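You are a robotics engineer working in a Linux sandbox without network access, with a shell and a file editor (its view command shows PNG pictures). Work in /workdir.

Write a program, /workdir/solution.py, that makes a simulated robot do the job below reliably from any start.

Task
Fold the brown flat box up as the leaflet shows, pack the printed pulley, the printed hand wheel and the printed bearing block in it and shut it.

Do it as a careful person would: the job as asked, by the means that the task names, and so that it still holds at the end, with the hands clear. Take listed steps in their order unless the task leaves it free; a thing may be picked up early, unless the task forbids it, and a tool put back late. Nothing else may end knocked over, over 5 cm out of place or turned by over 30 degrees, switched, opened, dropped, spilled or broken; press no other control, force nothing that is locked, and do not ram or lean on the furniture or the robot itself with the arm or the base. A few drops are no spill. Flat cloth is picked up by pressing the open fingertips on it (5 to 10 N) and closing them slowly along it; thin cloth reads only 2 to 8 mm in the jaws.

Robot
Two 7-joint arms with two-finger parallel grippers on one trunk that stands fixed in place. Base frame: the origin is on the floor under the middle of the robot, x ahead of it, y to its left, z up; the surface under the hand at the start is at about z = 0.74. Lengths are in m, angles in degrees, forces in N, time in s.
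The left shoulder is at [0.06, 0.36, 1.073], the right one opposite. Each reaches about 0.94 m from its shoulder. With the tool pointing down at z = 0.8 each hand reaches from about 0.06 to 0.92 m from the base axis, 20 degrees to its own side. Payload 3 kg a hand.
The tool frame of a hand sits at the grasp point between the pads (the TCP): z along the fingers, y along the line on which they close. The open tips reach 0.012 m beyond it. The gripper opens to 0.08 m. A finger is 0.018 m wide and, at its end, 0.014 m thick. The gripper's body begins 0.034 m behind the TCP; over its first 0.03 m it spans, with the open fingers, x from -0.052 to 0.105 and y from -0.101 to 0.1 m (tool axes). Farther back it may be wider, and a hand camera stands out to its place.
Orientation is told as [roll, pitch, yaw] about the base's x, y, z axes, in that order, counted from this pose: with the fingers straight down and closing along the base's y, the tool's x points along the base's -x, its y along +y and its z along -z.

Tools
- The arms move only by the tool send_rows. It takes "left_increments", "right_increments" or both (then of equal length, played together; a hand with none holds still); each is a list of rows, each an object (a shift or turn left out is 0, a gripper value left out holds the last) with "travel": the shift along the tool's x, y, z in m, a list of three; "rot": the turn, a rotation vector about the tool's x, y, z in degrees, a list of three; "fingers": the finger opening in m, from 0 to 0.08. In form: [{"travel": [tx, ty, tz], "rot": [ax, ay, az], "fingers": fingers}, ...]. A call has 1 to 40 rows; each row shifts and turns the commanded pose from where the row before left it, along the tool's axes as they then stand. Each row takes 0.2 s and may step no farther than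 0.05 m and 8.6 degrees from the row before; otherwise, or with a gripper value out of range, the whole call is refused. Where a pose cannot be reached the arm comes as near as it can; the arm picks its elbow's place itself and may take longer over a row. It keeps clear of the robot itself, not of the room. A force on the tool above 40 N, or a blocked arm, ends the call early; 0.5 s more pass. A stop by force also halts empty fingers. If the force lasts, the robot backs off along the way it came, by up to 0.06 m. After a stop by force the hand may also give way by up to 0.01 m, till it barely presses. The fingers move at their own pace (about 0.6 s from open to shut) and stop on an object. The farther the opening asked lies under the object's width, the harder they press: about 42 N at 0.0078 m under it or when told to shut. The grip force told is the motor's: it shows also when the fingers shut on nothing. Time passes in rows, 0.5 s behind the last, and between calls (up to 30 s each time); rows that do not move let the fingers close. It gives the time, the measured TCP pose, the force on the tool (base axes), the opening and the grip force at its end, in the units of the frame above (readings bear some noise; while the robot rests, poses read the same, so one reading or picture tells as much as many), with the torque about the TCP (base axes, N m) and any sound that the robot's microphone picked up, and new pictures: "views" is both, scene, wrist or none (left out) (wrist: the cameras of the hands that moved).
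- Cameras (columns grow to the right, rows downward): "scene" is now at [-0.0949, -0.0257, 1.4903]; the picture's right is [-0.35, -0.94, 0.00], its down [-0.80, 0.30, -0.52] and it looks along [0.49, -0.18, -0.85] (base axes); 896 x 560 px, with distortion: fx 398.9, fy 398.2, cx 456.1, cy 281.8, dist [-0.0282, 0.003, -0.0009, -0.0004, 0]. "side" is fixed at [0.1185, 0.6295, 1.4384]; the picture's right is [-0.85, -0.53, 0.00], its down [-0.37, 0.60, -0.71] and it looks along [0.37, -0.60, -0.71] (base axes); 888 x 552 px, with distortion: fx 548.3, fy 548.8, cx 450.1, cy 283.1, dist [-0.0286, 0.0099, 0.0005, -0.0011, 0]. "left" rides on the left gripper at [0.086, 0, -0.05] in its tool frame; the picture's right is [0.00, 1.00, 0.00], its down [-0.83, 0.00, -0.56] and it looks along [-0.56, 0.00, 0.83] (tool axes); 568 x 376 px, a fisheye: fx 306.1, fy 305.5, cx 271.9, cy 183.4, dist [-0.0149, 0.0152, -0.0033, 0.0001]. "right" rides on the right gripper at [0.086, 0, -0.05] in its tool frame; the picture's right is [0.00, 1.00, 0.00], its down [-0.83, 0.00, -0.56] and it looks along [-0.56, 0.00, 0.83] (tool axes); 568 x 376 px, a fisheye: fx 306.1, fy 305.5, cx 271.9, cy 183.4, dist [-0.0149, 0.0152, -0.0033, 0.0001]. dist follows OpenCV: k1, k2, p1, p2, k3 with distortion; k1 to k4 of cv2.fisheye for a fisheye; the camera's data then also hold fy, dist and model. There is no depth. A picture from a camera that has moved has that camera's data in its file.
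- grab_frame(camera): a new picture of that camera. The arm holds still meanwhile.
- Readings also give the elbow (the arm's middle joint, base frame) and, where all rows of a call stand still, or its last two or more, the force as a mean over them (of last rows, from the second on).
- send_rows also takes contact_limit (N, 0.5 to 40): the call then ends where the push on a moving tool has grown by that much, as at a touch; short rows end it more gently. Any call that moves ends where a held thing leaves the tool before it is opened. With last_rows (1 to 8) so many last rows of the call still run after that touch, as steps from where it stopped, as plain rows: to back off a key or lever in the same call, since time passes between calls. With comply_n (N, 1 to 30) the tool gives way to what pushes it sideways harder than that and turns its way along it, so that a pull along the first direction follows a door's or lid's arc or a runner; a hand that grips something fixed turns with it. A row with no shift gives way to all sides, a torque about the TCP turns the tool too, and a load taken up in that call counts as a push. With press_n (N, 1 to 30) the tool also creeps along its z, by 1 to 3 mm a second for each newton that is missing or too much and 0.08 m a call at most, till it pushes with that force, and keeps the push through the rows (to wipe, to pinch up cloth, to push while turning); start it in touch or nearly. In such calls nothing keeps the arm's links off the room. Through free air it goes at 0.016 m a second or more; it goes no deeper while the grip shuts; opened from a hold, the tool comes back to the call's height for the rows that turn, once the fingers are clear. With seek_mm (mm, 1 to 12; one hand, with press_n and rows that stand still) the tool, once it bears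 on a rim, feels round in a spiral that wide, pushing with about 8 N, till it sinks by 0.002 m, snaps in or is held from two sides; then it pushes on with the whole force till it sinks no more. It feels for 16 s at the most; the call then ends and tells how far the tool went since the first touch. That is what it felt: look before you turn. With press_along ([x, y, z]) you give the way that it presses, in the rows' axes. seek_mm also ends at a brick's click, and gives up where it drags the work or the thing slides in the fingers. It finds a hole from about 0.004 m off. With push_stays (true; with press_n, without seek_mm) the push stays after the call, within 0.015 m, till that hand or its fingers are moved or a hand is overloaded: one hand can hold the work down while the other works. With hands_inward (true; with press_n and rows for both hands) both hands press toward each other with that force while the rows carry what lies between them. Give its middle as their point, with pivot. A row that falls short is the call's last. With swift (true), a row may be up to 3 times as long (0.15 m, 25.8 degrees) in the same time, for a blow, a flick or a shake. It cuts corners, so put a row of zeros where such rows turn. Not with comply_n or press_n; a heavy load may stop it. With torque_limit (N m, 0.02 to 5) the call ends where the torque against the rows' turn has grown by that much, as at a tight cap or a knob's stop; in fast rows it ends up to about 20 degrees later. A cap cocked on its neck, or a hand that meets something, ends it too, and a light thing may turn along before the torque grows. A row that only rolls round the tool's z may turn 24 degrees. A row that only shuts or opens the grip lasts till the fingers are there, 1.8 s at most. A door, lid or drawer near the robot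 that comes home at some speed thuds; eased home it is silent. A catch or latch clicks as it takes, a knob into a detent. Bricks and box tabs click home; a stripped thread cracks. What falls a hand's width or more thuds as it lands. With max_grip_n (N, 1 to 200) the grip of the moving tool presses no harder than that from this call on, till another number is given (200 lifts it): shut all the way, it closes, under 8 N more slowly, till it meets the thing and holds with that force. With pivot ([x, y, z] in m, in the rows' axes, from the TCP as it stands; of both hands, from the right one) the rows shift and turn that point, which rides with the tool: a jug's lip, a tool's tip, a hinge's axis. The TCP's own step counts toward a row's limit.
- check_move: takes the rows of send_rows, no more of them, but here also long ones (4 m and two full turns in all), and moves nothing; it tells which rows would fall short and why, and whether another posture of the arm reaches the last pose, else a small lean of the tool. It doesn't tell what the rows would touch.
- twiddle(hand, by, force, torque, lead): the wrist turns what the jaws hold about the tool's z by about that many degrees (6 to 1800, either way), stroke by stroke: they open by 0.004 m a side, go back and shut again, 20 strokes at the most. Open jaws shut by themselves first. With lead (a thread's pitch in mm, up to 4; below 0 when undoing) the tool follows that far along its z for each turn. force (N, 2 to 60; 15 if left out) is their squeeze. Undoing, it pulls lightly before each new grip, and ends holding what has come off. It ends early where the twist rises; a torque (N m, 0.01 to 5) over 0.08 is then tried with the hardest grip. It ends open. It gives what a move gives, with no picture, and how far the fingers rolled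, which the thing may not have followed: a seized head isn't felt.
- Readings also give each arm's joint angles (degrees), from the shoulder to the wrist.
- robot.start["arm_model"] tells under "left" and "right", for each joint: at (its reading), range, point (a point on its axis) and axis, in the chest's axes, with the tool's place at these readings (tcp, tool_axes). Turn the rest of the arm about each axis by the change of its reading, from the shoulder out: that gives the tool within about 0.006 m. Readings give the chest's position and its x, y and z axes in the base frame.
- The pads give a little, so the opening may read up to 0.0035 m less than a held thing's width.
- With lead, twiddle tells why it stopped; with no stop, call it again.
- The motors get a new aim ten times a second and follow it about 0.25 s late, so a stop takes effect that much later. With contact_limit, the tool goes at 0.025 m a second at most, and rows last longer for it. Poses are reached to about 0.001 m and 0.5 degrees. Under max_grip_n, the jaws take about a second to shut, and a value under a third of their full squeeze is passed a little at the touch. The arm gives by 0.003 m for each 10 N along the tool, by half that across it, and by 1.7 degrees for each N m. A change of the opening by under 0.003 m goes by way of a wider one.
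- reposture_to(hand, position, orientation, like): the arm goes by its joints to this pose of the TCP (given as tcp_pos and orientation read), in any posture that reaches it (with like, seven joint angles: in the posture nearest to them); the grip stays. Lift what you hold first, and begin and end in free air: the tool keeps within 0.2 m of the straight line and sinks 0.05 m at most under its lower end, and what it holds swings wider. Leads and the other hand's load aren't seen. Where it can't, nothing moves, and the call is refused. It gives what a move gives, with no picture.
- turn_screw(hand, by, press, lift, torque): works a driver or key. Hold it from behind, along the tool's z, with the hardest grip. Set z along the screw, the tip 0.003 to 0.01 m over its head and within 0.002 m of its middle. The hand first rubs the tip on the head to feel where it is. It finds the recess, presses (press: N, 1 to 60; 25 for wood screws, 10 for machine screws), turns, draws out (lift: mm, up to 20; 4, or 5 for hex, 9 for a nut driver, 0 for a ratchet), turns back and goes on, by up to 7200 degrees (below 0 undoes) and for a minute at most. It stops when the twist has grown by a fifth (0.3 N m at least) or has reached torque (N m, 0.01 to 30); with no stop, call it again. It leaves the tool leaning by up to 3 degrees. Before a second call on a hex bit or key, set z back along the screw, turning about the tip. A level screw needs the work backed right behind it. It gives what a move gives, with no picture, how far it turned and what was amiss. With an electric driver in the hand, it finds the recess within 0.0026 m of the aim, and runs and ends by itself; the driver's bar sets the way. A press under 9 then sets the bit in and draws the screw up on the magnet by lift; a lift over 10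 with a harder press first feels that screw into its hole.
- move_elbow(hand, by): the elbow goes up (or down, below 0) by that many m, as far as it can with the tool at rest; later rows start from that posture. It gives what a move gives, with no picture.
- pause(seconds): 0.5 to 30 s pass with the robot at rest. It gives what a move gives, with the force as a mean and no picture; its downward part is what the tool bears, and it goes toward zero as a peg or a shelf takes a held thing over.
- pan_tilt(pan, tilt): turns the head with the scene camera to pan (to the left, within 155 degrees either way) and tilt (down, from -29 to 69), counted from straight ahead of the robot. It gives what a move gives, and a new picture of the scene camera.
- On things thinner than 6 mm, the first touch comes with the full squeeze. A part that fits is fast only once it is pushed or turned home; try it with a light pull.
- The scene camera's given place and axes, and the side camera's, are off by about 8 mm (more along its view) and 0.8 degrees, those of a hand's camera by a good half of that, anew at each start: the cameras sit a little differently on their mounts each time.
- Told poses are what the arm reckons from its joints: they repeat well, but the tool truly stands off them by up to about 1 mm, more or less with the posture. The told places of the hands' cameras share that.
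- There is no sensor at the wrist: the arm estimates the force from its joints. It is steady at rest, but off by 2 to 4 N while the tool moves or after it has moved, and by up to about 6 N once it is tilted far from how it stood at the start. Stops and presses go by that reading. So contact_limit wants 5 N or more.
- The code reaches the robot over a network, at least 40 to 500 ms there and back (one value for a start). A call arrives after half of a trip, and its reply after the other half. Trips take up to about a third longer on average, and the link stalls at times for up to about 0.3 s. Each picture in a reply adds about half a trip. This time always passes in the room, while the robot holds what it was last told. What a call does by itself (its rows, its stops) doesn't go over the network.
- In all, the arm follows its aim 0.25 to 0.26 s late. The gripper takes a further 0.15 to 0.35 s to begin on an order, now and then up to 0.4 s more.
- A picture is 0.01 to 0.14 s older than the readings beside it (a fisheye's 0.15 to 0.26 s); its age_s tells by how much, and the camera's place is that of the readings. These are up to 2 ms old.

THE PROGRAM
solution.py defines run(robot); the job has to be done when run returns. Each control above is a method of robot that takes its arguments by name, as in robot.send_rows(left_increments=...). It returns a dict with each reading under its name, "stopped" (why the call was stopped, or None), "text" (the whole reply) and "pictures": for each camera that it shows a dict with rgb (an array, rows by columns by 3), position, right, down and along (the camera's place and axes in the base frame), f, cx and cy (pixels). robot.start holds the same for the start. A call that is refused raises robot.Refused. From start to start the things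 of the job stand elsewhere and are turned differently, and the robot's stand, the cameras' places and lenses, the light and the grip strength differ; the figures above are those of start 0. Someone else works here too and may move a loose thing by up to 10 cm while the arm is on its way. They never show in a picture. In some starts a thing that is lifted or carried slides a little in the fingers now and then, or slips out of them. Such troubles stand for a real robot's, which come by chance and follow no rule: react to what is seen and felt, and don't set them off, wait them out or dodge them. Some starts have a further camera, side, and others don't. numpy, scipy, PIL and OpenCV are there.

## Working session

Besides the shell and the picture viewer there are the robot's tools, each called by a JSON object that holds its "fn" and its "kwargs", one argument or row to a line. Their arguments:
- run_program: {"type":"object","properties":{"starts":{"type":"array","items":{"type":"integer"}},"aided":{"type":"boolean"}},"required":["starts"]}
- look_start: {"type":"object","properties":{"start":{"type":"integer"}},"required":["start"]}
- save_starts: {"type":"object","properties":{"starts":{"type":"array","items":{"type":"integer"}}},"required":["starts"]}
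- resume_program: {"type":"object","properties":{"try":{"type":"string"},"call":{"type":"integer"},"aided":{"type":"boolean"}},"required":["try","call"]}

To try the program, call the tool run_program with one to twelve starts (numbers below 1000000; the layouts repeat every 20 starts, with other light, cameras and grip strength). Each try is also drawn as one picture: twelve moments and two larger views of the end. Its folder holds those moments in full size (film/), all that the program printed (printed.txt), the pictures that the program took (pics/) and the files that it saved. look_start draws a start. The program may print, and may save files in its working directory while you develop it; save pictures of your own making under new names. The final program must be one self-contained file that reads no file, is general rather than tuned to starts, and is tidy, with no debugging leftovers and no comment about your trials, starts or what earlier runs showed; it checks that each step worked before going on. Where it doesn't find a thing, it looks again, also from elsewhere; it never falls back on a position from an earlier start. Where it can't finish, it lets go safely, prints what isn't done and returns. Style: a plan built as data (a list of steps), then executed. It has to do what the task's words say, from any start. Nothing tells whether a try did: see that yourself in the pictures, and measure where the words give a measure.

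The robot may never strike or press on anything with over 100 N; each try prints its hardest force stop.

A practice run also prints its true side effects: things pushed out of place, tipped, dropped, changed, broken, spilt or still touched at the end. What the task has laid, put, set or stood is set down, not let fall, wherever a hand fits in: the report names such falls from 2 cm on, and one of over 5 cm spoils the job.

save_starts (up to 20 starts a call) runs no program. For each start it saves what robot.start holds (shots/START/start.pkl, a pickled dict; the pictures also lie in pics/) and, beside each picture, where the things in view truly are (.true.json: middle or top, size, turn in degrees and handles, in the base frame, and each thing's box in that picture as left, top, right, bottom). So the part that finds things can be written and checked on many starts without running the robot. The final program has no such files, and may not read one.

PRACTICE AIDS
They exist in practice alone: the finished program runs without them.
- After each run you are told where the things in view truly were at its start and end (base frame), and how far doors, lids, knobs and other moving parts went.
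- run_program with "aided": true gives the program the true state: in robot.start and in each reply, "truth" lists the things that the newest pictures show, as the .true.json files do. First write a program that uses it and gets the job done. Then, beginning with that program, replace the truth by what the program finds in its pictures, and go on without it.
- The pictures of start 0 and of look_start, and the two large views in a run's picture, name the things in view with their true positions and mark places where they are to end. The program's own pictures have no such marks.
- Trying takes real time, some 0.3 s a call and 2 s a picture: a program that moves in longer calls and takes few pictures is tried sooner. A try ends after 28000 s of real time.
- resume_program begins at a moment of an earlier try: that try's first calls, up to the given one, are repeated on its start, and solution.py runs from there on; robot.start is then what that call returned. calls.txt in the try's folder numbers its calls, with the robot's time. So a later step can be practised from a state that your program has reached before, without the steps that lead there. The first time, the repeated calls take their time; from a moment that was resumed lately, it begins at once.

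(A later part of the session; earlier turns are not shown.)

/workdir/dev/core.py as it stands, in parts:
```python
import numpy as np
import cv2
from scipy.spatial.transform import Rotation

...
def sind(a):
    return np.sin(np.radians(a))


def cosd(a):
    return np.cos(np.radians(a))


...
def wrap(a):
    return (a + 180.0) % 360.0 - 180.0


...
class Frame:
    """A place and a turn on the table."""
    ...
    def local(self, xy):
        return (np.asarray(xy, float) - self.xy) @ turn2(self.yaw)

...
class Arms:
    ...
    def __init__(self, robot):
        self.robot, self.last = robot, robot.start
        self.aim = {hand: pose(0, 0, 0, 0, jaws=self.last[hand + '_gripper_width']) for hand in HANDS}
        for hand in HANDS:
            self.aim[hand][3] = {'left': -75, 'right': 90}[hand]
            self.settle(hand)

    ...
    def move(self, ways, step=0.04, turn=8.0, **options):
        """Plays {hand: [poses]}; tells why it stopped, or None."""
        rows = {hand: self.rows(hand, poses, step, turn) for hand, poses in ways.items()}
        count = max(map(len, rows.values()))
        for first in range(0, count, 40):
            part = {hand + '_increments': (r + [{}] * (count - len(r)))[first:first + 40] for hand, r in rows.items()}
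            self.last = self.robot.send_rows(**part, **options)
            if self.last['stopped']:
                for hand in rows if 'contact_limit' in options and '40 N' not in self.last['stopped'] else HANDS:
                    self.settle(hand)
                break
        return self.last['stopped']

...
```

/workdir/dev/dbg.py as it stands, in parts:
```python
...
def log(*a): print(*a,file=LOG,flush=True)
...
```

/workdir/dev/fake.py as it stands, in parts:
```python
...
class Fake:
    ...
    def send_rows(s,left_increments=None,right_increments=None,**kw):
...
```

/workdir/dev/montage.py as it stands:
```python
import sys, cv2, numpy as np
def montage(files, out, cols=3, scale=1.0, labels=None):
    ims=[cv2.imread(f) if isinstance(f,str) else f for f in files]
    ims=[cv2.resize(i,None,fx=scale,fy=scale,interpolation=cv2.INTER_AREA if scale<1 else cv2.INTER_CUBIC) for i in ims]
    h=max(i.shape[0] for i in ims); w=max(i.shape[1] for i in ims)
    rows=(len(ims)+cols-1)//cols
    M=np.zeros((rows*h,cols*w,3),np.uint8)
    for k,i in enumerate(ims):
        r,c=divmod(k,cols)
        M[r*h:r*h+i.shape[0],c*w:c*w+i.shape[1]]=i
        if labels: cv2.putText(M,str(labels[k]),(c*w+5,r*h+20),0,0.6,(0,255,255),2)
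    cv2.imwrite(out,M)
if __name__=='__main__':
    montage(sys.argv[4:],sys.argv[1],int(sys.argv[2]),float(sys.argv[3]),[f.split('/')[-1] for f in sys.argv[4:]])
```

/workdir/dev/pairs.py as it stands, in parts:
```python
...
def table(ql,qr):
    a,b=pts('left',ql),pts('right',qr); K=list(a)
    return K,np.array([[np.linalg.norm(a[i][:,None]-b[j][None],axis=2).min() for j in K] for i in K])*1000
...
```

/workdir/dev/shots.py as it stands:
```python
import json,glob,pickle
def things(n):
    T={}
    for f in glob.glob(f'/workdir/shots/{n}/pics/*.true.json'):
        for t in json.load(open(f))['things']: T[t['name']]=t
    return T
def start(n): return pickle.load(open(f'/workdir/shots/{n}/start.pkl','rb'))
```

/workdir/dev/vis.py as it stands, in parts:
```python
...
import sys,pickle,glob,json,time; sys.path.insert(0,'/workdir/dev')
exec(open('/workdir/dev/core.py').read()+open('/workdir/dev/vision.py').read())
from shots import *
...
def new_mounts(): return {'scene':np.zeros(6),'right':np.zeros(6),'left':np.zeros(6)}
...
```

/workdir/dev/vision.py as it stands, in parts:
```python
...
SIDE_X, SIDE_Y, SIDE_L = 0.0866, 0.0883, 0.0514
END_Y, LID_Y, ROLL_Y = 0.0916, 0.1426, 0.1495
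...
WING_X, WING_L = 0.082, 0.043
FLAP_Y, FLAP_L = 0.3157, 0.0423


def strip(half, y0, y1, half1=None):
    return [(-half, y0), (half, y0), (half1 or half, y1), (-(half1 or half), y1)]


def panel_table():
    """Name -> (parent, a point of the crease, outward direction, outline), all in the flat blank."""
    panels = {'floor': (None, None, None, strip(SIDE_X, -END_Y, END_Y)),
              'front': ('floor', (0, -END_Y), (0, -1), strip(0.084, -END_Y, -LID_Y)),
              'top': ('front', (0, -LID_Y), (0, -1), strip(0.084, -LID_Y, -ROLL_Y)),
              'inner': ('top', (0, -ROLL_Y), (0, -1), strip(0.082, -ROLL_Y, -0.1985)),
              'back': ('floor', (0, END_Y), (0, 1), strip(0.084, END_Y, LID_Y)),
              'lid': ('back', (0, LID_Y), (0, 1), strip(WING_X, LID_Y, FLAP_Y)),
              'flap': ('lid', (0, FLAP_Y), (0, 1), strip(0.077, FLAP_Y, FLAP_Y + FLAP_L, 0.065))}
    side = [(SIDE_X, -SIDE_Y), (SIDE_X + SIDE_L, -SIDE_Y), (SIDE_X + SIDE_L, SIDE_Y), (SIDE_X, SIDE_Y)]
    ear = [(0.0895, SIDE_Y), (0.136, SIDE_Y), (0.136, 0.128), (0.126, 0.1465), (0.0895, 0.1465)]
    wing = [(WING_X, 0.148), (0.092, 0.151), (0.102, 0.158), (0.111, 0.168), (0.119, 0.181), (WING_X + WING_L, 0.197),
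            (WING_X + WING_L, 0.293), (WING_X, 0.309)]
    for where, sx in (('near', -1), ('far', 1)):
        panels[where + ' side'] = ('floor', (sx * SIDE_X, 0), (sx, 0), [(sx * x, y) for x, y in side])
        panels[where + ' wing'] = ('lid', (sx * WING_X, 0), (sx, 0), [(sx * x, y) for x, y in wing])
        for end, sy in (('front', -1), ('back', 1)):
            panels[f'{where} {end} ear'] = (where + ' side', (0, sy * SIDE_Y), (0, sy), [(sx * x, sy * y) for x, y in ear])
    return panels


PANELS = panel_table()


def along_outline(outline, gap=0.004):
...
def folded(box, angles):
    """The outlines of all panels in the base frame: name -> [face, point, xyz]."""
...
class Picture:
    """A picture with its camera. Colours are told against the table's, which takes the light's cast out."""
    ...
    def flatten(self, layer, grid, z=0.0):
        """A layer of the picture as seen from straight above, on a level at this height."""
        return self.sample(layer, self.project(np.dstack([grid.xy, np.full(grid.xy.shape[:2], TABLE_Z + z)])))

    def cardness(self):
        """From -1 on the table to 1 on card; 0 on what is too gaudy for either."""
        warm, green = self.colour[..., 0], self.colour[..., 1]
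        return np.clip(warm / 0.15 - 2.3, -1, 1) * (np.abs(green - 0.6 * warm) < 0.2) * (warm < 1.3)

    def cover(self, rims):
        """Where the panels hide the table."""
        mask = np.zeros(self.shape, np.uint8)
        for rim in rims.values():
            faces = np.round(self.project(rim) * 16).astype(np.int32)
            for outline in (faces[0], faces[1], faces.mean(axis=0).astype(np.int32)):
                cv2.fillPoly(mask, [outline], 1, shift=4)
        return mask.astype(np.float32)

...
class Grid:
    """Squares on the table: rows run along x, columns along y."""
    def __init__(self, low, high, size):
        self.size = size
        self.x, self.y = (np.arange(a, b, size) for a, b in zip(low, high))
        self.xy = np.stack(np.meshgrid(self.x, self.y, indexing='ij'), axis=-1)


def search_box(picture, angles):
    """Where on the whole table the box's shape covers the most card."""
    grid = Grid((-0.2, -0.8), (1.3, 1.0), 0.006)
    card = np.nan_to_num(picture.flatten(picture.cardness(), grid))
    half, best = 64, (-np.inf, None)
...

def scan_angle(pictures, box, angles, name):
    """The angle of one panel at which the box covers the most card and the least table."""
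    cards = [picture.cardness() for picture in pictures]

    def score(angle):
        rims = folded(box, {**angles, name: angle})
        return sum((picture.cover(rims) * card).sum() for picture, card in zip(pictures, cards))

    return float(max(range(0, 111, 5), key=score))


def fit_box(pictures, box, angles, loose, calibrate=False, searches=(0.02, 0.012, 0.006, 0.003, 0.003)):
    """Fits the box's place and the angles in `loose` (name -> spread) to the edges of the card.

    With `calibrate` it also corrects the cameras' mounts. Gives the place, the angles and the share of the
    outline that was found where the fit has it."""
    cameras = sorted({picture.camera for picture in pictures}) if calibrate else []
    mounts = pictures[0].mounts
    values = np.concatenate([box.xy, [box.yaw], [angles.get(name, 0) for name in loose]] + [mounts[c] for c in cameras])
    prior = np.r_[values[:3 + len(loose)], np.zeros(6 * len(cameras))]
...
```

```bash
cd /workdir; cut -c1-190 runs/042_start2/log.txt; echo; cut -c1-170 runs/041_start2/log.txt | grep -v "rim\|low\|feel"
```

```text
c312 t545 over R[0.1 -81.3 80.1] e[0.1 -0.3 0.1] F[-1 -2 0] L[0.9 343.7 59.7] e[0.9 -0.5 -0.2] F[-0 0 0] w36.1  | Lbe=87 Lfe=90 Ls=89 Lw=85 Rbe=86 Rs=89 Rw=88 box=[0 0 0] y0 t0 flap=64 fw=89
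c314 t548 press R[0.0 -81.2 59.3] e[2.3 0.5 6.7] F[0 1 20]  | box=[0 0 1] y0 t0
c316 t550 grip L[0.1 324.8 21.3] e[0.1 -0.6 0.0] F[-0 -2 1] w2.8  | box=[0 0 1] y0 t1
c317 t555 raise L[0.5 151.4 235.1] e[0.5 0.1 0.7] F[1 1 -1] w2.5  | Rbe=87 box=[0 0 2] y0 t1 flap=41 lid=14
c319 t561 back L[0.7 295.5 122.1] e[0.7 -0.3 0.5] F[1 -2 1] w2.5  | box=[-0 -1 1] y0 t1 flap=56 lid=2
c320 t562 open L[0.6 295.4 122.3] e[0.6 -0.4 0.7] F[0 -0 0] w35.7  | box=[-0 -1 0] y0 t0
c321 t563 up L[0.4 301.1 165.1] e[0.4 -0.2 0.9] F[0 -0 0] w35.7  | 
c322 t565 behind L[-0.6 336.7 52.9] e[-0.6 -0.4 0.0] F[1 -1 2]  | flap=59
c323 t569 bw L[0.5 214.0 173.5] e[0.5 -0.6 0.9] F[-1 1 1]  | box=[-0 -1 1] y0 t0 flap=64 lid=9
c324 t574 bw L[0.6 130.9 159.4] e[0.6 -0.4 1.1] F[-2 1 2] w80.0  | bw=82 lid=12
c325 t575 lid80 L[0.7 108.9 144.4] e[0.7 -0.1 0.7] F[-0 -0 2] w80.0  | box=[-0 -1 0] y0 t0 bw=89
c326 t576 lid70 L[0.2 91.6 125.3] e[0.2 -0.6 1.4] F[-0 1 3] w80.0  | Lbe=90 Rbe=90 bw=90 lid=19
c327 t578 lid60 L[0.7 81.7 103.7] e[0.7 0.4 1.0] F[0 2 2] w80.0  | lid=28
c328 t579 lid50 L[0.7 73.3 86.8] e[0.7 -0.1 1.5] F[1 -0 3] w80.0  | lid=38
c329 t580 lid45 L[0.7 70.9 78.0] e[0.7 -0.2 1.5] F[-0 -1 3] w80.0  | lid=43
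c330 t581 astride L[1.0 65.9 70.5] e[1.0 -0.0 1.1] F[-1 1 4] w80.0  | Lw=86 lid=48
c332 t583 leave R[0.1 -143.4 62.0] e[0.1 0.1 -0.2] F[0 -1 -1]  | box=[-0 -2 0] y0 t0 lid=47
c333 t585 lid30 L[0.5 61.7 65.4] e[0.8 -0.2 1.7] F[0 1 4] w80.0  | Lw=87 box=[-2 -5 0] y0 t0 lid=57
c334 t586 lid24 L[0.2 59.1 61.8] e[0.5 -0.6 1.2] F[-0 1 3] w80.0  | box=[-1 -6 0] y0 t0 lid=64
c335 t587 lid19 L[0.2 57.3 59.0] e[0.5 -0.7 1.1] F[-0 0 3] w80.0  | box=[-2 -7 0] y0 t0 lid=68
c337 t589 tuck R[-0.1 -108.9 62.2] e[-0.1 -0.4 -0.0] F[0 -2 -1]  | flap=68 lid=68
c338 t590 tuck R[-0.2 -99.7 61.8] e[-0.2 -1.1 -0.4] F[0 -4 -3]  | box=[-1 -8 0] y0 t0 flap=82 lid=66
c339 t592 tuck R[-0.1 -87.1 61.9] e[-0.1 -0.5 -0.3] F[0 -3 -4]  | flap=102
c340 t593 lid16 L[1.4 56.8 61.0] e[2.1 -0.8 6.1] F[-0 3 10] w80.0  | box=[-0 -9 0] y0 t0 flap=108 lid=67
c341 t594 lid12 L[1.2 56.2 54.7] e[1.9 -0.3 2.2] F[1 3 4] w79.8  | bw=89 flap=117 lid=77
c342 t596 out R[0.4 -128.5 62.6] e[0.4 0.0 0.4] F[-3 -2 1]  | box=[-1 -9 0] y0 t0 flap=95 lid=78
c344 t597 lid8 L[0.1 54.8 51.1] e[0.7 -0.8 1.1] F[2 2 4] w79.8  | lid=82
c345 t598 lid4 L[0.2 54.4 48.8] e[0.9 -0.4 1.4] F[0 1 2] w80.0  | Lw=88 box=[-1 -10 0] y0 t0 flap=92 lid=87
c346 t600 lid0 L[0.1 53.9 46.4] e[0.8 -0.4 1.7] F[1 1 5] w80.0  | flap=90 lid=91
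c347 t601 lid-2 L[-0.1 53.2 45.4] e[0.6 -0.8 2.1] F[2 1 4] w79.8  | bw=90 flap=88 lid=92
c350 t609 ease L[-0.5 53.0 55.6] e[0.1 -1.0 0.3] F[0 -2 -0] w80.0  | 
c351 t612 off L[0.1 53.9 155.9] e[0.7 -0.2 0.6] F[-0 -0 -1] w80.0  | 
c354 t622   | 

c223 t393 over R[-18.5 206.3 29.5] e[-0.5 1.3 -0.5] F[-0 -2 1] L[144.7 329.7 99.5] e[0.2 -0.3 -0.5] F[1 -1 -0]  | Lbe=87 Lfe=90 Ls=89 Rbe=86 Rs=89 box=[0 0 1] y0 t0 fw=89
c225 t395 pin R[-18.5 204.7 5.5] e[0.2 2.2 7.5] F[-0 -2 15]  | 
c226 t396 pin R[-18.6 204.6 5.5] e[-0.4 3.1 10.6] F[-1 -1 19]  | 
c227 t397 pin R[-18.5 204.7 5.4] e[-1.0 3.5 12.7] F[-4 -4 26]  | 
c237 t410 lift L[128.6 277.1 25.4] e[3.5 0.9 1.4] F[8 2 -2]  | Rw=33 box=[1 1 1] y1 t0
c238 t411 off L[147.6 275.9 25.2] e[1.1 -0.1 1.2] F[0 -1 1]  | Rw=11
c245 t422 sweep L[63.7 276.1 21.1] e[2.0 -0.2 1.6] F[3 -3 4]  | Rw=149 box=[6 2 0] y2 t0
c247 t431 back L[147.8 277.0 39.4] e[1.3 1.0 0.4] F[-0 -0 -0]  | Rw=88 box=[6 2 1] y2 t0
c248 t435 rest L[81.2 580.0 220.2] e[1.2 1.0 0.2] F[1 -0 -0] R[80.7 -221.2 221.0] e[0.7 -0.2 1.0] F[-1 -0 1]  | box=[6 0 0] y2 t0
c252 t441 over L[12.5 284.5 30.1] e[-1.5 -0.5 0.1] F[-0 -2 2] R[-143.2 181.2 99.4] e[1.3 1.2 -0.6] F[-1 -1 -0]  | box=[0 0 0] y0 t0
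c254 t443 pin L[14.7 285.3 6.2] e[5.7 -1.2 8.8] F[6 -6 21]  | box=[0 0 1] y0 t0
c255 t444 pin L[14.6 285.3 6.1] e[6.6 0.2 10.7] F[6 -1 26]  | 
c264 t457 lift R[-130.3 209.0 24.1] e[-3.3 -3.0 -2.7] F[-9 -5 1]  | Lw=34 box=[3 -0 1] y1 t0
c265 t458 off R[-145.2 210.4 23.3] e[1.3 -0.6 -0.7] F[1 -1 -1]  | Lw=11
c271 t466 sweep R[-110.7 211.3 33.2] e[-1.8 -0.1 2.6] F[-6 -3 7]  | Lw=68 box=[3 -0 0] y1 t0
c273 t470 back R[-145.9 211.0 36.2] e[0.6 0.0 1.2] F[1 0 -1]  | Lw=36 box=[3 -0 1] y1 t0
c276 t473 pin L[30.5 301.7 6.1] e[5.1 -1.6 9.1] F[4 -4 22]  | box=[2 -0 1] y1 t0
c277 t474 pin L[30.5 301.8 6.0] e[5.4 -0.6 11.1] F[2 -2 28]  | 
c279 t479 sweep R[-65.7 213.8 21.4] e[-1.5 0.4 2.2] F[-2 -1 3]  | Lw=145 box=[23 -2 1] y5 t0 flap=2
c281 t489 back R[-146.2 214.6 41.5] e[0.3 0.6 1.5] F[-1 -3 1]  | Lw=85
c282 t493 rest L[95.5 575.1 220.3] e[1.4 -0.9 0.3] F[1 -1 -0] R[65.6 -223.6 221.7] e[-0.6 -0.2 1.7] F[-0 -2 -1]  | box=[23 -2 0] y5 t0
c285 t498 over R[23.7 208.0 30.0] e[-1.3 1.0 0.0] F[-1 -1 0] L[-28.0 378.4 61.6] e[0.0 -1.1 1.6] F[-0 2 2]  | box=[0 0 0] y0 t0
c287 t500 pin R[25.4 206.2 3.5] e[2.8 0.3 7.9] F[0 -4 14]  | box=[0 0 1] y0 t0
c288 t501 pin R[25.4 206.2 3.4] e[3.8 0.8 11.1] F[1 -4 19]  | 
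c289 t502 pin R[25.3 206.2 3.4] e[4.2 0.8 13.3] F[1 -5 23]  | 
c297 t513 lift L[-28.8 362.1 25.7] e[-1.7 2.7 -0.1] F[-2 9 3]  | box=[-0 -1 1] y0 t0 flap=36
c298 t514 off L[-28.8 379.8 23.1] e[-0.8 0.3 -0.6] F[-0 -1 0]  | flap=13
c305 t526 sweep L[0.6 311.2 34.5] e[0.8 0.7 0.8] F[1 2 1]  | flap=110
c307 t535 back L[0.1 374.9 36.7] e[0.1 -0.1 -0.3] F[2 -1 0]  | flap=64
c308 t538 rest L[122.2 569.2 219.7] e[0.9 -0.2 -0.3] F[1 -0 -0] R[23.7 -226.1 219.2] e[-0.1 -1.5 -0.8] F[2 -2 0]  | box=[-0 -1 0] y0 t0
c312 t541   | 
```

```bash
cd /workdir; python3 - <<'E'
import re
s=open('dev/vision.py').read()
old=s[s.index("def panel_table():"):s.index("PANELS = panel_table()")]
new='''def panel_table():
    """Name -> (parent, a point of the crease, outward direction, outline), all in the flat blank."""
    inner = [(0.0838, -ROLL_Y), (0.0812, -0.1988), (0.064, -0.1988), (0.063, -0.202), (0.031, -0.202), (0.030, -0.1988)]
    panels = {'floor': (None, None, None, strip(SIDE_X, -END_Y, END_Y)),
              'front': ('floor', (0, -END_Y), (0, -1), strip(0.084, -END_Y, -LID_Y)),
              'top': ('front', (0, -LID_Y), (0, -1), strip(0.084, -LID_Y, -ROLL_Y)),
              'inner': ('top', (0, -ROLL_Y), (0, -1), inner + [(-x, y) for x, y in inner[::-1]]),
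              'back': ('floor', (0, END_Y), (0, 1), strip(0.084, END_Y, LID_Y)),
              'lid': ('back', (0, LID_Y), (0, 1), strip(0.083, LID_Y, FLAP_Y)),
              'flap': ('lid', (0, FLAP_Y), (0, 1), strip(0.0776, FLAP_Y, 0.3587, 0.0656))}
    side = [(SIDE_X, -SIDE_Y), (SIDE_X + SIDE_L, -SIDE_Y), (SIDE_X + SIDE_L, SIDE_Y), (SIDE_X, SIDE_Y)]
    wing = [(WING_X, 0.148), (0.0915, 0.152), (0.101, 0.1587), (0.110, 0.169), (0.1178, 0.1817), (WING_X + WING_L, 0.199),
            (WING_X + WING_L, 0.293), (WING_X, 0.309)]
    for where, sx in ACROSS.items():
        panels[where + ' side'] = ('floor', (sx * SIDE_X, 0), (sx, 0), [(sx * x, y) for x, y in side])
        panels[where + ' wing'] = ('lid', (sx * WING_X, 0), (sx, 0), [(sx * x, y) for x, y in wing])
        for end, sy in ALONG.items():
            tip = 0.1476 - 0.0009 * sy
            ear = [(0.0895, SIDE_Y), (0.136, SIDE_Y), (0.136, 0.128), (0.126, tip), (0.0895, tip)]
            panels[f'{where} {end} ear'] = (where + ' side', (0, sy * SIDE_Y), (0, sy), [(sx * x, sy * y) for x, y in ear])
    return panels


'''
s=s.replace(old,new).replace("FLAP_Y, FLAP_L = 0.3157, 0.0423\n","FLAP_Y, FLAP_L = 0.3157, 0.0423\nACROSS, ALONG = {'near': -1, 'far': 1}, {'front': -1, 'back': 1}\n")
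open('dev/vision.py','w').write(s)
E
cat > /tmp/col.py <<'E'
exec(open('/workdir/dev/vis.py').read())
np.set_printoptions(precision=2,suppress=True)
for n in range(20):
    T=things(n); s=start(n); b=T['brown flat box']
    out=[]
    for cam in ('scene','right'):
        try: p=Picture(cam,s['pictures'][cam],new_mounts(),b['centre'][:2])
        except Trouble: continue
        for k in ('printed pulley','printed hand wheel','printed bearing block'):
            c=np.array(T[k]['centre']); g=Grid(c[:2]-.05,c[:2]+.05,.002); o=p.flatten(p.colour,g,.015).reshape(-1,3); o=o[np.isfinite(o[:,0])]
            if len(o)<1500: out.append(' '*17); continue
            d=np.hypot(o[:,0],o[:,1]); q=o[np.argsort(-d)[:250]]
            out.append('%5.2f %5.2f %5.2f'%tuple(np.median(q,0)))
    print('%2d'%n,' | '.join(out))
E
python3 /tmp/col.py
```

```text
 0 -0.67  0.07  0.01 |  1.03  0.09 -0.57 |  1.49  1.25 -0.18 | -0.41  0.06  0.16 |  1.03  0.09 -0.54 |                  
 1 -0.84  0.07 -0.18 |  0.99  0.07 -0.49 |  1.57  1.31 -0.68 | -0.82  0.07  0.04 |  0.85  0.06 -0.35 |  1.13  0.89 -0.35
 2 -0.54  0.07  0.04 |  1.08  0.10 -0.68 |  1.67  1.41 -0.27 | -0.55  0.07  0.07 |  0.91  0.07 -0.46 |  1.61  1.33 -0.35
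 3  0.53  0.32  0.05 |  1.06  0.08 -0.65 |  1.52  1.27 -0.40 |                   |                   |  1.04  0.85 -0.15
 4 -0.51  0.08 -0.29 |  0.99  0.09 -0.88 |  1.87  1.59 -0.64 |                   |  0.91  0.08 -0.40 |  1.72  1.45 -0.52
 5 -0.80  0.07 -0.17 |  1.04  0.08 -0.69 |  1.35  1.09 -0.37 | -0.74  0.08  0.08 |  0.87  0.07 -0.39 |  1.26  1.03  0.32
 6 -0.62  0.08  0.10 |  1.20  0.11 -0.73 |  1.65  1.38 -0.46 | -0.56  0.08  0.08 |  1.10  0.10 -0.60 |                  
 7 -0.63  0.07  0.09 |  1.04  0.09 -0.64 |  1.56  1.29 -0.39 |                   |                   |                  
 8 -0.51  0.06  0.12 |  1.05  0.08 -0.61 |  1.76  1.47 -0.50 |                   |                   |  1.15  0.93  0.32
 9 -0.77  0.07 -0.28 |  1.04  0.08 -0.67 |  1.78  1.51 -0.53 | -0.64  0.07  0.04 |  0.84  0.06 -0.43 |  1.52  1.27 -0.39
10 -0.70  0.08  0.02 |  1.20  0.11 -0.78 |  1.58  1.30 -0.53 |                   |  0.96  0.08 -0.54 |  1.19  0.95  0.30
11 -0.64  0.07 -0.08 |  1.17  0.11 -0.81 |  1.66  1.39 -0.35 | -0.52  0.07  0.13 |  1.17  0.11 -0.70 |  1.56  1.29 -0.49
12 -0.45  0.07  0.02 |  0.92  0.07 -0.42 |  1.51  1.24 -0.44 |                   |  0.90  0.07 -0.35 |  1.33  1.07 -0.51
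13 -0.53  0.07 -0.16 |  1.01  0.08 -0.57 |  1.75  1.49 -0.39 | -0.60  0.07  0.10 |  0.87  0.08 -0.37 |  1.62  1.37 -0.19
14 -0.52  0.07  0.14 |  1.05  0.09 -0.56 |  1.59  1.34 -0.35 |                   |  0.94  0.09 -0.49 |  1.21  0.99 -0.47
15 -0.38  0.06 -0.02 |  0.88  0.07 -0.48 |  1.41  1.18 -0.44 |                   |  0.89  0.08 -0.51 |  0.97  0.76 -0.18
16 -0.84  0.07 -0.23 |  1.03  0.07 -0.60 |  1.42  1.17 -0.44 | -0.75  0.08  0.06 |  0.90  0.07 -0.39 |                  
17 -0.65  0.07  0.08 |  0.83  0.07 -0.29 |  1.45  1.17 -0.26 |  0.55  0.33  0.19 |                   |                  
18 -0.68  0.08 -0.19 |  0.93  0.08 -0.47 |  1.26  1.02 -0.00 | -0.50  0.07  0.00 |                   |                  
19 -0.49  0.07  0.18 |  1.17  0.11 -0.70 |  1.61  1.34 -0.43 |                   |  1.04  0.09 -0.54 |  1.58  1.31 -0.57
```

```bash
cd /workdir; cat > /tmp/gr.py <<'E'
exec(open('/workdir/dev/vis.py').read())
ims=[]
for n in (0,3,7,9,13,15,17,18):
    T=things(n); s=start(n); b=T['brown flat box']
    p=Picture('scene',s['pictures']['scene'],new_mounts(),b['centre'][:2])
    g=Grid((0.05,-0.55),(1.05,0.75),0.005)
    rgb=p.flatten(p.data['rgb'].astype(np.float32),g); c=p.flatten(cv2.GaussianBlur(p.colour,(0,0),1.0),g)
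    w,gr,l=c[...,0],c[...,1],c[...,2]
    tab=(np.abs(w)<.075)&(np.abs(gr)<.06)&(l<.45)&(l>-.9)
    im=np.nan_to_num(rgb)[...,::-1].astype(np.uint8); m=im.copy(); m[tab]=(m[tab]*.4+np.array([0,150,0])).astype(np.uint8)
    ims.append(m[::-1,::-1])
montage(ims,'/tmp/m.png',4,1.3)
E
python3 /tmp/gr.py
```

```text
(no output)
```

View /tmp/m.png

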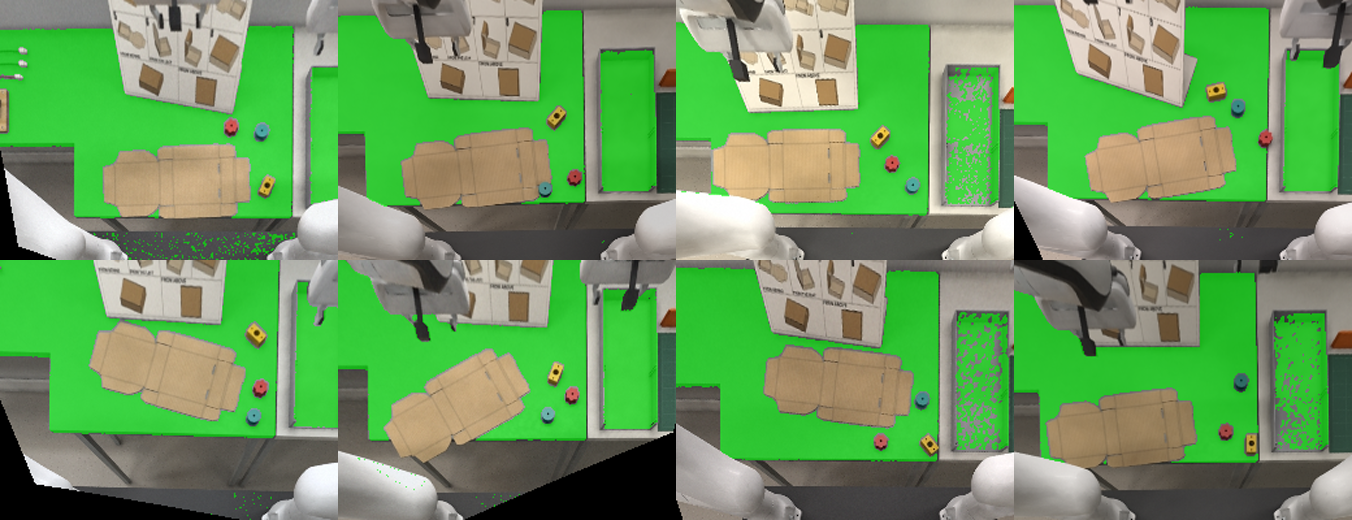

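```bash
cd /workdir; grep -h -A8 "heard" runs/031_start2/text.txt | cut -c1-200 | head -24; for r in 025 028 030 031; do echo == $r; cut -c1-175 runs/${r}_start2/log.txt | head -42; done | grep -v "low\|feel" | head -90
```

```text
-- 179 send_rows ['stopped', 'text', 'clock', "right joints allow a turn about the tool's z of", 'chest position', 'chest axes', 'head pan, tilt', 'heard', 'truth', 'pictures'] 
clock: 315.9
left_tcp_pos: [0.5504, 0.5001, 0.972]
left_orientation: [-0.1, 0.0, -90.0]
left_ft_force: [-0.4, -0.8, 0.2]
left_ft_torque: [0.05, -0.1, -0.1]
left_gripper_width: 0.0
left_grasp_force: 25.0
left_joint angles: [-24.3, 1.3, 8.4, 132.9, -0.3, 46.0, -105.7]
--
heard: click, click
-- 180 send_rows ['stopped', 'text', 'clock', "right joints allow a turn about the tool's z of", 'chest position', 'chest axes', 'head pan, tilt', 'truth', 'pictures'] 
clock: 316.9
left_tcp_pos: [0.5503, 0.5001, 0.9721]
left_orientation: [-0.1, 0.0, -90.0]
left_ft_force: [-0.7, -0.7, 0.1]
left_ft_torque: [0.06, -0.1, -0.08]
left_gripper_width: 0.0
left_grasp_force: 25.0
== 025
c2 t300 w18 R[0.1 -82.8 32.6] e[0.1 2.2 6.6] F[-3 -4 16] w19.3  | Lbe=88 Lfe=91 Ls=86 Rbe=87 Rs=86 box=[1 -0 0] y0 t0 fw=90 in=108 top=46
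c3 t301 SLID R[0.2 -87.1 22.2] e[0.0 0.0 0.0] F[0 -1 0] w12.2 STOP stopped in row 2 (right hand): the held thing left the tool; the commanded pose is now the measured one | Lf
c4 t303 w13 R[0.2 -87.7 21.7] e[0.2 0.3 1.7] F[0 -1 3] w12.2  | in=121 top=52
c5 t304 down R[0.6 -89.0 15.4] e[0.6 -1.0 1.4] F[-0 -2 6] w12.6  | box=[1 -2 0] y0 t0 top=53
c6 t306 down R[1.4 -88.6 12.7] e[1.4 -0.6 2.7] F[-0 -2 9] w14.0  | box=[3 -3 1] y-1 t0 top=51
c7 t307 down R[1.4 -88.7 12.6] e[1.4 -0.7 5.6] F[-2 -3 14] w13.8  | top=52
c8 t308 down R[1.6 -88.6 12.5] e[1.6 -0.6 8.5] F[-4 -5 20] w13.8  | top=52
c9 t308 down R[1.7 -88.6 12.3] e[1.7 -0.6 10.3] F[-5 -7 25] w13.8  | in=120 top=53
c10 t309 down R[2.2 -88.6 11.9] e[2.2 -0.6 11.9] F[-5 -7 28] w14.0  | in=118 top=54
c11 t311 pinch R[2.8 -87.7 11.8] e[2.8 0.3 11.8] F[-4 -5 27] w9.0  | box=[6 1 2] y-2 t1 bw=-1 in=121 top=59
c13 t312 ease R[2.5 -88.4 11.8] e[2.5 -0.4 3.8] F[-2 -2 11] w9.0  | box=[5 -0 2] y-2 t1
c14 t313 open R[0.9 -88.8 12.3] e[0.9 0.2 0.3] F[1 0 0] w35.0  | Ls=87 Rs=87 box=[2 -11 1] y-1 t0 bw=-0 fw=88 in=104 top=45
c15 t315 up R[0.2 -89.4 100.0] e[0.2 -0.4 0.0] F[1 -1 -0] w36.1  | box=[-1 -15 81] y0 t5 bw=-2 in=102 top=42
c17 t318 peek R[0.8 -130.6 150.5] e[0.8 -0.6 0.5] F[-0 -1 -0] w79.8  | Lbe=87 Lfe=87 Ls=81 Rbe=86 Rs=80 box=[-13 -19 0] y40 t0 bw=0 fw=50 in=70 top=31
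c18 t321 rest R[74.1 -436.3 221.3] e[0.3 -0.4 1.3] F[-2 -0 0]  | 
== 028
c162 t293 wipe R[1.3 -80.1 42.3] e[1.3 -1.3 2.9] F[-0 -4 8] w36.3  | Lbe=88 Lfe=95 Ls=89 Rbe=87 Rfe=98 Rs=90 box=[2 4 0] y0 t0 fw=91 in=12 top=90
c163 t294 wipe R[1.2 -77.3 37.3] e[1.2 0.3 3.0] F[1 -1 5] w36.6  | Lfe=93 Ls=91 Rfe=94 in=20 top=98
c164 t295 wipe R[0.9 -76.2 28.3] e[0.9 0.4 2.3] F[-1 -0 3] w36.3  | box=[2 -0 0] y0 t0 in=35
c165 t297 wipe R[0.0 -80.3 16.9] e[0.0 -0.7 -0.1] F[-2 0 1] w45.5  | Lfe=90 Ls=90 Rfe=90 Rs=90 box=[2 -9 0] y0 t0 fw=88 in=39 top=94
c166 t298 wipe R[-0.0 -84.6 12.2] e[-0.0 -1.0 0.2] F[-1 -0 2] w23.5  | Lbe=88 box=[2 -3 2] y0 t1 bw=1 fw=89 in=70 top=91
c167 t300 wipe R[0.2 -90.1 11.5] e[0.2 -1.1 -0.5] F[-0 -1 1] w9.0  | Ls=88 Rbe=86 Rs=88 box=[2 -2 1] y0 t0 bw=-0 fw=90 in=110 top=71
c168 t301  R[0.3 -90.2 11.4] e[0.3 -1.2 -0.6] F[-1 -1 1] w9.0  | 
c169 t302 press R[0.6 -89.8 11.1] e[0.6 -0.8 5.1] F[-2 -4 11] w9.0  | 
c171 t304 open R[0.4 -90.9 13.7] e[0.4 -0.9 -0.3] F[-0 -0 1] w59.8  | in=106
c172 t305 up R[0.7 -90.8 99.8] e[0.7 -0.8 -0.2] F[1 -2 -0] w59.8  | 
c174 t309 peek R[0.1 -131.1 149.8] e[0.1 -1.1 -0.2] F[1 -1 -1] w79.8  | 
c175 t312 rest R[76.5 -436.2 218.7] e[0.7 -0.3 -1.3] F[-0 -1 -1]  | 
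== 030
c167 t299 pinch R[0.3 -90.6 12.1] e[0.3 -1.1 0.1] F[-0 -1 2] w10.1  | Lbe=88 Lfe=90 Ls=88 Rbe=87 Rfe=90 Rs=88 box=[2 -3 1] y0 t0 fw=90 in=109 top=70
     89.8 69.6 109.1 22.0
c168 t301 g14 R[0.2 -90.6 11.8] e[0.2 -1.1 -0.2] F[-1 -1 1] w9.2  | box=[1 -2 1] y0 t0 top=71
     89.9 71.0 109.2 18.1
c169 t302 g9 R[0.2 -90.6 11.7] e[0.2 -1.1 -0.3] F[-0 -1 1] w9.2  | 
     89.9 71.0 109.1 18.4
c170 t304 g6 R[0.2 -90.6 11.7] e[0.2 -1.1 -0.3] F[-0 -1 1] w9.2  | 
     89.9 71.0 109.1 18.3
c171 t305 press R[0.1 -90.1 11.3] e[0.1 -0.6 3.3] F[-3 -3 8] w9.2  | box=[2 -2 1] y0 t0
     89.9 71.1 109.0 18.1
c172 t306 press R[0.5 -89.9 11.3] e[0.5 -0.4 6.3] F[-5 -5 14] w9.2  | 
     89.9 71.2 108.9 18.9
c173 t307 press R[0.8 -89.6 11.0] e[0.8 -0.1 9.0] F[-5 -7 20] w9.2  | box=[2 -1 1] y0 t0 in=107 top=73
     90.0 72.9 107.3 18.7
c174 t308 ease R[0.1 -90.8 11.6] e[0.1 -1.3 -0.4] F[0 -1 0] w9.2  | box=[2 -3 1] y0 t0 in=107
     89.8 73.6 106.6 18.6
c175 t309 open R[0.3 -89.8 13.2] e[0.3 -0.3 -0.8] F[0 -1 -0] w49.5  | in=105 top=74
     89.7 74.2 104.7 0.1
c176 t311 up R[0.3 -90.4 100.0] e[0.3 -0.9 0.0] F[-0 -1 0] w49.5  | 
     89.7 74.2 104.7 0.0
c178 t315 peek R[0.4 -30.9 79.3] e[0.4 -0.9 -0.7] F[1 -1 1] w79.6  | 
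c179 t318 rest R[76.2 -437.6 218.8] e[0.4 -1.7 -1.2] F[-0 -0 -0]  | 
== 031
c178 t315 down R[0.0 -88.9 59.8] e[0.0 -0.9 -0.2] F[1 -0 0]  | Lbe=87 Lfe=90 Ls=88 Rbe=86 Rs=88 box=[0 0 1] y0 t0 fw=90 in=105 top=74
     89.7 74.2 104.7
c179 t316 press R[0.1 -88.4 55.0] e[0.1 -0.4 2.0] F[0 -2 6]  heard: click, click | box=[0 0 0] y0 t0 in=98 top=81
     89.7 81.1 98.0
c180 t317 press R[0.0 -87.8 54.8] e[0.0 0.2 4.8] F[-1 -2 11]  | Lfe=91 fw=90
     90.5 81.1 98.0
c181 t318 press R[0.0 -87.6 54.4] e[0.0 0.4 7.4] F[-3 -4 17]  | in=96 top=84
     90.5 83.7 95.5
c182 t319 press R[0.3 -87.5 54.2] e[0.3 0.5 9.2] F[-5 -6 23]  | in=92 top=87
     90.6 86.8 92.4
     90.6 87.9 91.3
c184 t323 up R[-0.0 -88.8 99.2] e[-0.0 -0.8 -0.8] F[-1 -1 0]  | Lfe=90 box=[0 0 1] y0 t0 fw=89 in=91 top=88
     89.4 88.0 91.2
c186 t325 peek R[0.1 -31.0 79.3] e[0.1 -1.0 -0.7] F[2 1 -1] w79.8  | 
c187 t328 rest R[74.7 -433.4 219.1] e[0.8 -0.5 -0.9] F[-1 -0 0]  | 
```

```bash
cd /workdir; cp dev/steps.py dev/steps_v3.py; cp dev/core.py dev/core_v3.py; cp dev/dbg.py dev/dbg_v3.py
python3 - <<'E'
s=open('dev/vision.py').read()
old=s[s.index("def scan_angle("):s.index("def fit_box(")]
new='''def best_shape(pictures, box, angles, shapes):
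    """Of these sets of angles, the one with which the box covers the most card and the least table."""
    cards = [picture.cardness() for picture in pictures]

    def score(shape):
        rims = folded(box, {**angles, **shape})
        return sum((picture.cover(rims) * card).sum() for picture, card in zip(pictures, cards))

    return max(shapes, key=score)


'''
s=s.replace(old,new)
s=s.replace('''    def cover(self, rims):''','''    def card(self):
        warm, green = self.colour[..., 0], self.colour[..., 1]
        return ((np.abs(warm - 0.62) < 0.2) & (np.abs(green - 0.6 * warm) < 0.1)).astype(np.uint8)

    def bare(self):
        warm, green, bright = np.moveaxis(cv2.GaussianBlur(self.colour, (0, 0), 1), -1, 0)
        return ((np.abs(warm) < 0.075) & (np.abs(green) < 0.06) & (np.abs(bright + 0.25) < 0.7)).astype(np.float32)

    def shade(self, part):
        """The pixels that have a part's colour."""
        warm, green = self.colour[..., 0], self.colour[..., 1]
        return {'teal': (warm < -0.2) & (green > -0.05), 'red': (warm - 1.65 * green > 0.42) & (green < 0.3),
                'yellow': (green > 0.62) & (warm > 0.8)}[part.colour].astype(np.float32)

    def cover(self, rims):''')
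s=s.replace('''        self.xy = np.stack(np.meshgrid(self.x, self.y, indexing='ij'), axis=-1)
''','''        self.xy = np.stack(np.meshgrid(self.x, self.y, indexing='ij'), axis=-1)

    def read(self, layer, xy):
        """A layer's values at these places."""
        index = np.round((np.asarray(xy) - self.xy[0, 0]) / self.size).astype(int)
        return layer[tuple(np.moveaxis(np.clip(index, 0, np.array(layer.shape) - 1), -1, 0))]
''')
s+='''

# ---------------------------------------------------------------- the table and the parts

Part = namedtuple('Part', 'colour length width place')
PARTS = {'pulley': Part('teal', 0.048, 0.048, (-0.04, 0.026)),
         'hand wheel': Part('red', 0.05, 0.05, (0.04, 0.026)),
         'bearing block': Part('yellow', 0.064, 0.036, (0.0, -0.028))}
PART_H = 0.02
ROOM = Grid((-0.05, -0.7), (1.15, 0.9), 0.004)


def patches(mask):
    """The convex outlines of the patches in a mask."""
    mask = cv2.morphologyEx((mask > 0.5).astype(np.uint8), cv2.MORPH_CLOSE, np.ones((3, 3), np.uint8))
    return [cv2.convexHull(c) for c in cv2.findContours(mask, cv2.RETR_EXTERNAL, cv2.CHAIN_APPROX_SIMPLE)[0]]


def find_part(picture, part, grid, where=None):
    """A part's place, with x along its length: its outline is what its colour covers both at its foot and at its top."""
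    shade, levels = picture.shade(part), []
    for z in (0.002, PART_H):
        level = np.zeros(grid.xy.shape[:2], np.uint8)
        for outline in patches(picture.flatten(shade, grid, z)):
            cv2.fillConvexPoly(level, outline, 1)
        levels.append(level)
    best, found = 0.8, None
    for outline in patches(levels[0] & levels[1]):
        corners = cv2.boxPoints(cv2.minAreaRect(outline))[:, ::-1] * grid.size + grid.xy[0, 0]
        short, long = sorted((corners[1] - corners[0], corners[2] - corners[1]), key=np.linalg.norm)
        sizes = np.linalg.norm([long, short], axis=1) + grid.size
        misfit, middle = np.abs(np.log(sizes / (part.length, part.width))).max(), corners.mean(axis=0)
        if misfit < best and (where is None or ROOM.read(where, middle)):
            best, found = misfit, Frame(*middle, np.degrees(np.arctan2(long[1], long[0])))
    return found


class Table:
    """What the scene camera shows: the parts, and the table top as far as nothing but they and the box lie on it."""

    def __init__(self, scene, box, angles):
        hidden = cv2.dilate(scene.cover(folded(box, angles)), np.ones((9, 9), np.uint8))
        top = (scene.flatten(np.maximum(scene.bare(), hidden), ROOM) > 0.5).astype(np.uint8)
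        labels = cv2.connectedComponents(cv2.morphologyEx(top, cv2.MORPH_OPEN, np.ones((3, 3), np.uint8)))[1]
        top = (labels == ROOM.read(labels, box.xy)).astype(np.uint8)
        near = cv2.dilate(top, np.ones((19, 19), np.uint8))
        places = {name: find_part(scene, part, ROOM, near) for name, part in PARTS.items()}
        self.parts = {name: place for name, place in places.items() if place}
        for name in self.parts:
            blot = cv2.dilate(scene.shade(PARTS[name]), np.ones((11, 11), np.uint8))
            top |= (scene.flatten(blot, ROOM) > 0.5) & (np.linalg.norm(ROOM.xy - self.parts[name].xy, axis=2) < 0.07)
        self.top = cv2.morphologyEx(top, cv2.MORPH_CLOSE, np.ones((5, 5), np.uint8))

    def gap(self, points, but):
        """How near these points come to any part but one."""
        gaps = [np.linalg.norm(points - place.xy, axis=-1).min() - np.hypot(*outline_of(PARTS[name]).T).max()
                for name, place in self.parts.items() if name != but]
        return min(gaps + [1.0])


def outline_of(part):
    a = np.arange(0, 360, 30)
    disc = np.c_[cosd(a), sind(a)]
    return (disc if part.length == part.width else np.clip(2 * disc, -1, 1)) * (part.length / 2, part.width / 2)
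'''
open('dev/vision.py','w').write(s)
s=open('dev/core.py').read()
s=s.replace('''import numpy as np
import cv2
from scipy''','''"""Folds a flat mailer box up with two arms, packs three printed parts in it and shuts it."""
from collections import namedtuple

import cv2
import numpy as np
from scipy''')
s=s.replace("self.robot, self.last = robot, robot.start\n","self.robot, self.last, self.clicks = robot, robot.start, 0\n")
s=s.replace("""            self.last = self.robot.send_rows(**part, **options)
""","""            self.last = self.robot.send_rows(**part, **options)
            self.clicks += str(self.last.get('heard')).count('click')
""")
open('dev/core.py','w').write(s)
E
cat > /tmp/pt.py <<'E'
exec(open('/workdir/dev/vis.py').read())
ims=[]
for n in range(20):
    T=things(n); s=start(n); b=T['brown flat box']; t0=time.time()
    M=new_mounts(); p=Picture('scene',s['pictures']['scene'],M,(.5,.1))
    box=Frame(*b['centre'][:2],b['yaw'])
    bx,_,sh=fit_box([p],search_box(p,{}),{}, {},calibrate=True,searches=(.03,.02,.012,.006,.003))
    t=Table(p,bx,{}); o=''
    for k in PARTS:
        tr=T['printed '+k]; f=t.parts.get(k)
        if not f: o+=' %s MISSING'%k; continue
        e=(bx.local(f.xy)-box.local(tr['centre'][:2]))*1000; o+=' (%3.0f %3.0f)'%tuple(e)
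        if 'block' in k: o+=' %3.0f'%(wrap(2*(f.yaw-tr['yaw']))/2)
    try:
        w=Picture('right',s['pictures']['right'],M,s['right_tcp_pos'][:2]); o+=' | '
        for k in PARTS:
            tr=T['printed '+k]; c=np.array(tr['centre'][:2]); f=find_part(w,PARTS[k],Grid(c-.1,c+.1,.001))
            o+=' (%3.0f %3.0f)'%tuple((f.xy-c)*1000) if f else '     -    '
            if f and 'block' in k: o+=' %3.0f'%(wrap(2*(f.yaw-tr['yaw']))/2)
    except Trouble: pass
    print('%2d share %.2f'%(n,sh),o,'%.1fs'%(time.time()-t0))
    if n in (0,3,7,9,13,17): ims.append(cv2.cvtColor(t.top[::-1,::-1]*255,cv2.COLOR_GRAY2BGR))
montage(ims,'/tmp/m.png',3,0.8)
E
python3 /tmp/pt.py
```

```text
 0 share 0.79  (  0  -0) (  0  -0) ( -0  -1)   2 |  ( -1  -1) ( -2  -2)     -     0.3s
 1 share 0.71  ( -5  -3) ( -6   1) ( -3   0)  -1 |  (  2   2) (  4   1) (  6   1)  -1 0.3s
 2 share 0.73  ( -1  -3) (  2  -1) (  4   1)   3 |  (  4   0) ( -6  -0) ( -7  -1)   0 0.3s
 3 share 0.76  (  0  -3) (  1   0) (  2   1)  -3 |      -         -     ( -6   1)  -1 0.2s
 4 share 0.98  (  1  -1) (  2   1) (  0   1)   2 |      -     ( -1   1) ( -2   1)   2 0.2s
 5 share 0.98  (  3   0) (  2  -1) ( -0  -1)   1 |  (  2  -4) (  1  -4) ( -4  -2)  -1 0.3s
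 6 share 0.93  ( -1  -1) (  1  -1) ( -1  -2)  -0 |  ( -0   1) (  1   1)     -     0.2s
 7 share 0.93  (  3  -1) (  3  -1) (  2   0)  -2 |      -         -         -     0.3s
 8 share 0.98  ( -3   1) ( -0  -0) ( -1  -2)   2 |      -         -     ( -7  -4)  -0 0.2s
 9 share 0.92  ( -0  -1) ( -1  -1) ( -0  -2)   0 |  (  7   0) (  8   3) (  7   1)   0 0.3s
10 share 0.99  (  2  -2) (  2   1) (  0  -0)   2 |      -     ( -3   2) ( -5   3)   0 0.2s
11 share 0.86  ( -4   1) ( -2  -1) ( -4  -1)   0 |  (  2   2) (  3   1) (  3   2)   0 0.3s
12 share 0.82  ( -1  -0) (  1  -0) (  2   1)  -2 |      -     ( -5   2) ( -5   2)   1 0.2s
13 share 0.98  ( -2  -0) (  0   0) (  0  -2)  -3 |  ( -2  -2) ( -4  -2) ( -9  -6)  -1 0.2s
14 share 0.98  ( -1   0) ( -1  -1) (  1  -0)  -4 |      -     ( 10   1) (  6  -1)   0 0.3s
15 share 0.74  ( -2  -1) ( -1  -0) ( -1   1)   1 |      -     (  6  -3) (  6  -2)   2 0.3s
16 share 0.98  (  2   1) (  1   0) (  1  -1)   7 |  (  1  -3) ( -3  -2)     -     0.2s
17 share 0.98  (  1   1) ( -2  -1) ( -2  -1)   6 |      -         -         -     0.2s
18 share 0.75  ( -2  -2) ( -2   0) ( -2   0)   1 |  ( -2  -3)     -         -     0.3s
19 share 0.98  ( -3   1) ( -2  -3) ( -2  -1)   1 |      -     ( -3   1) ( -4  -2)  -1 0.2s
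```

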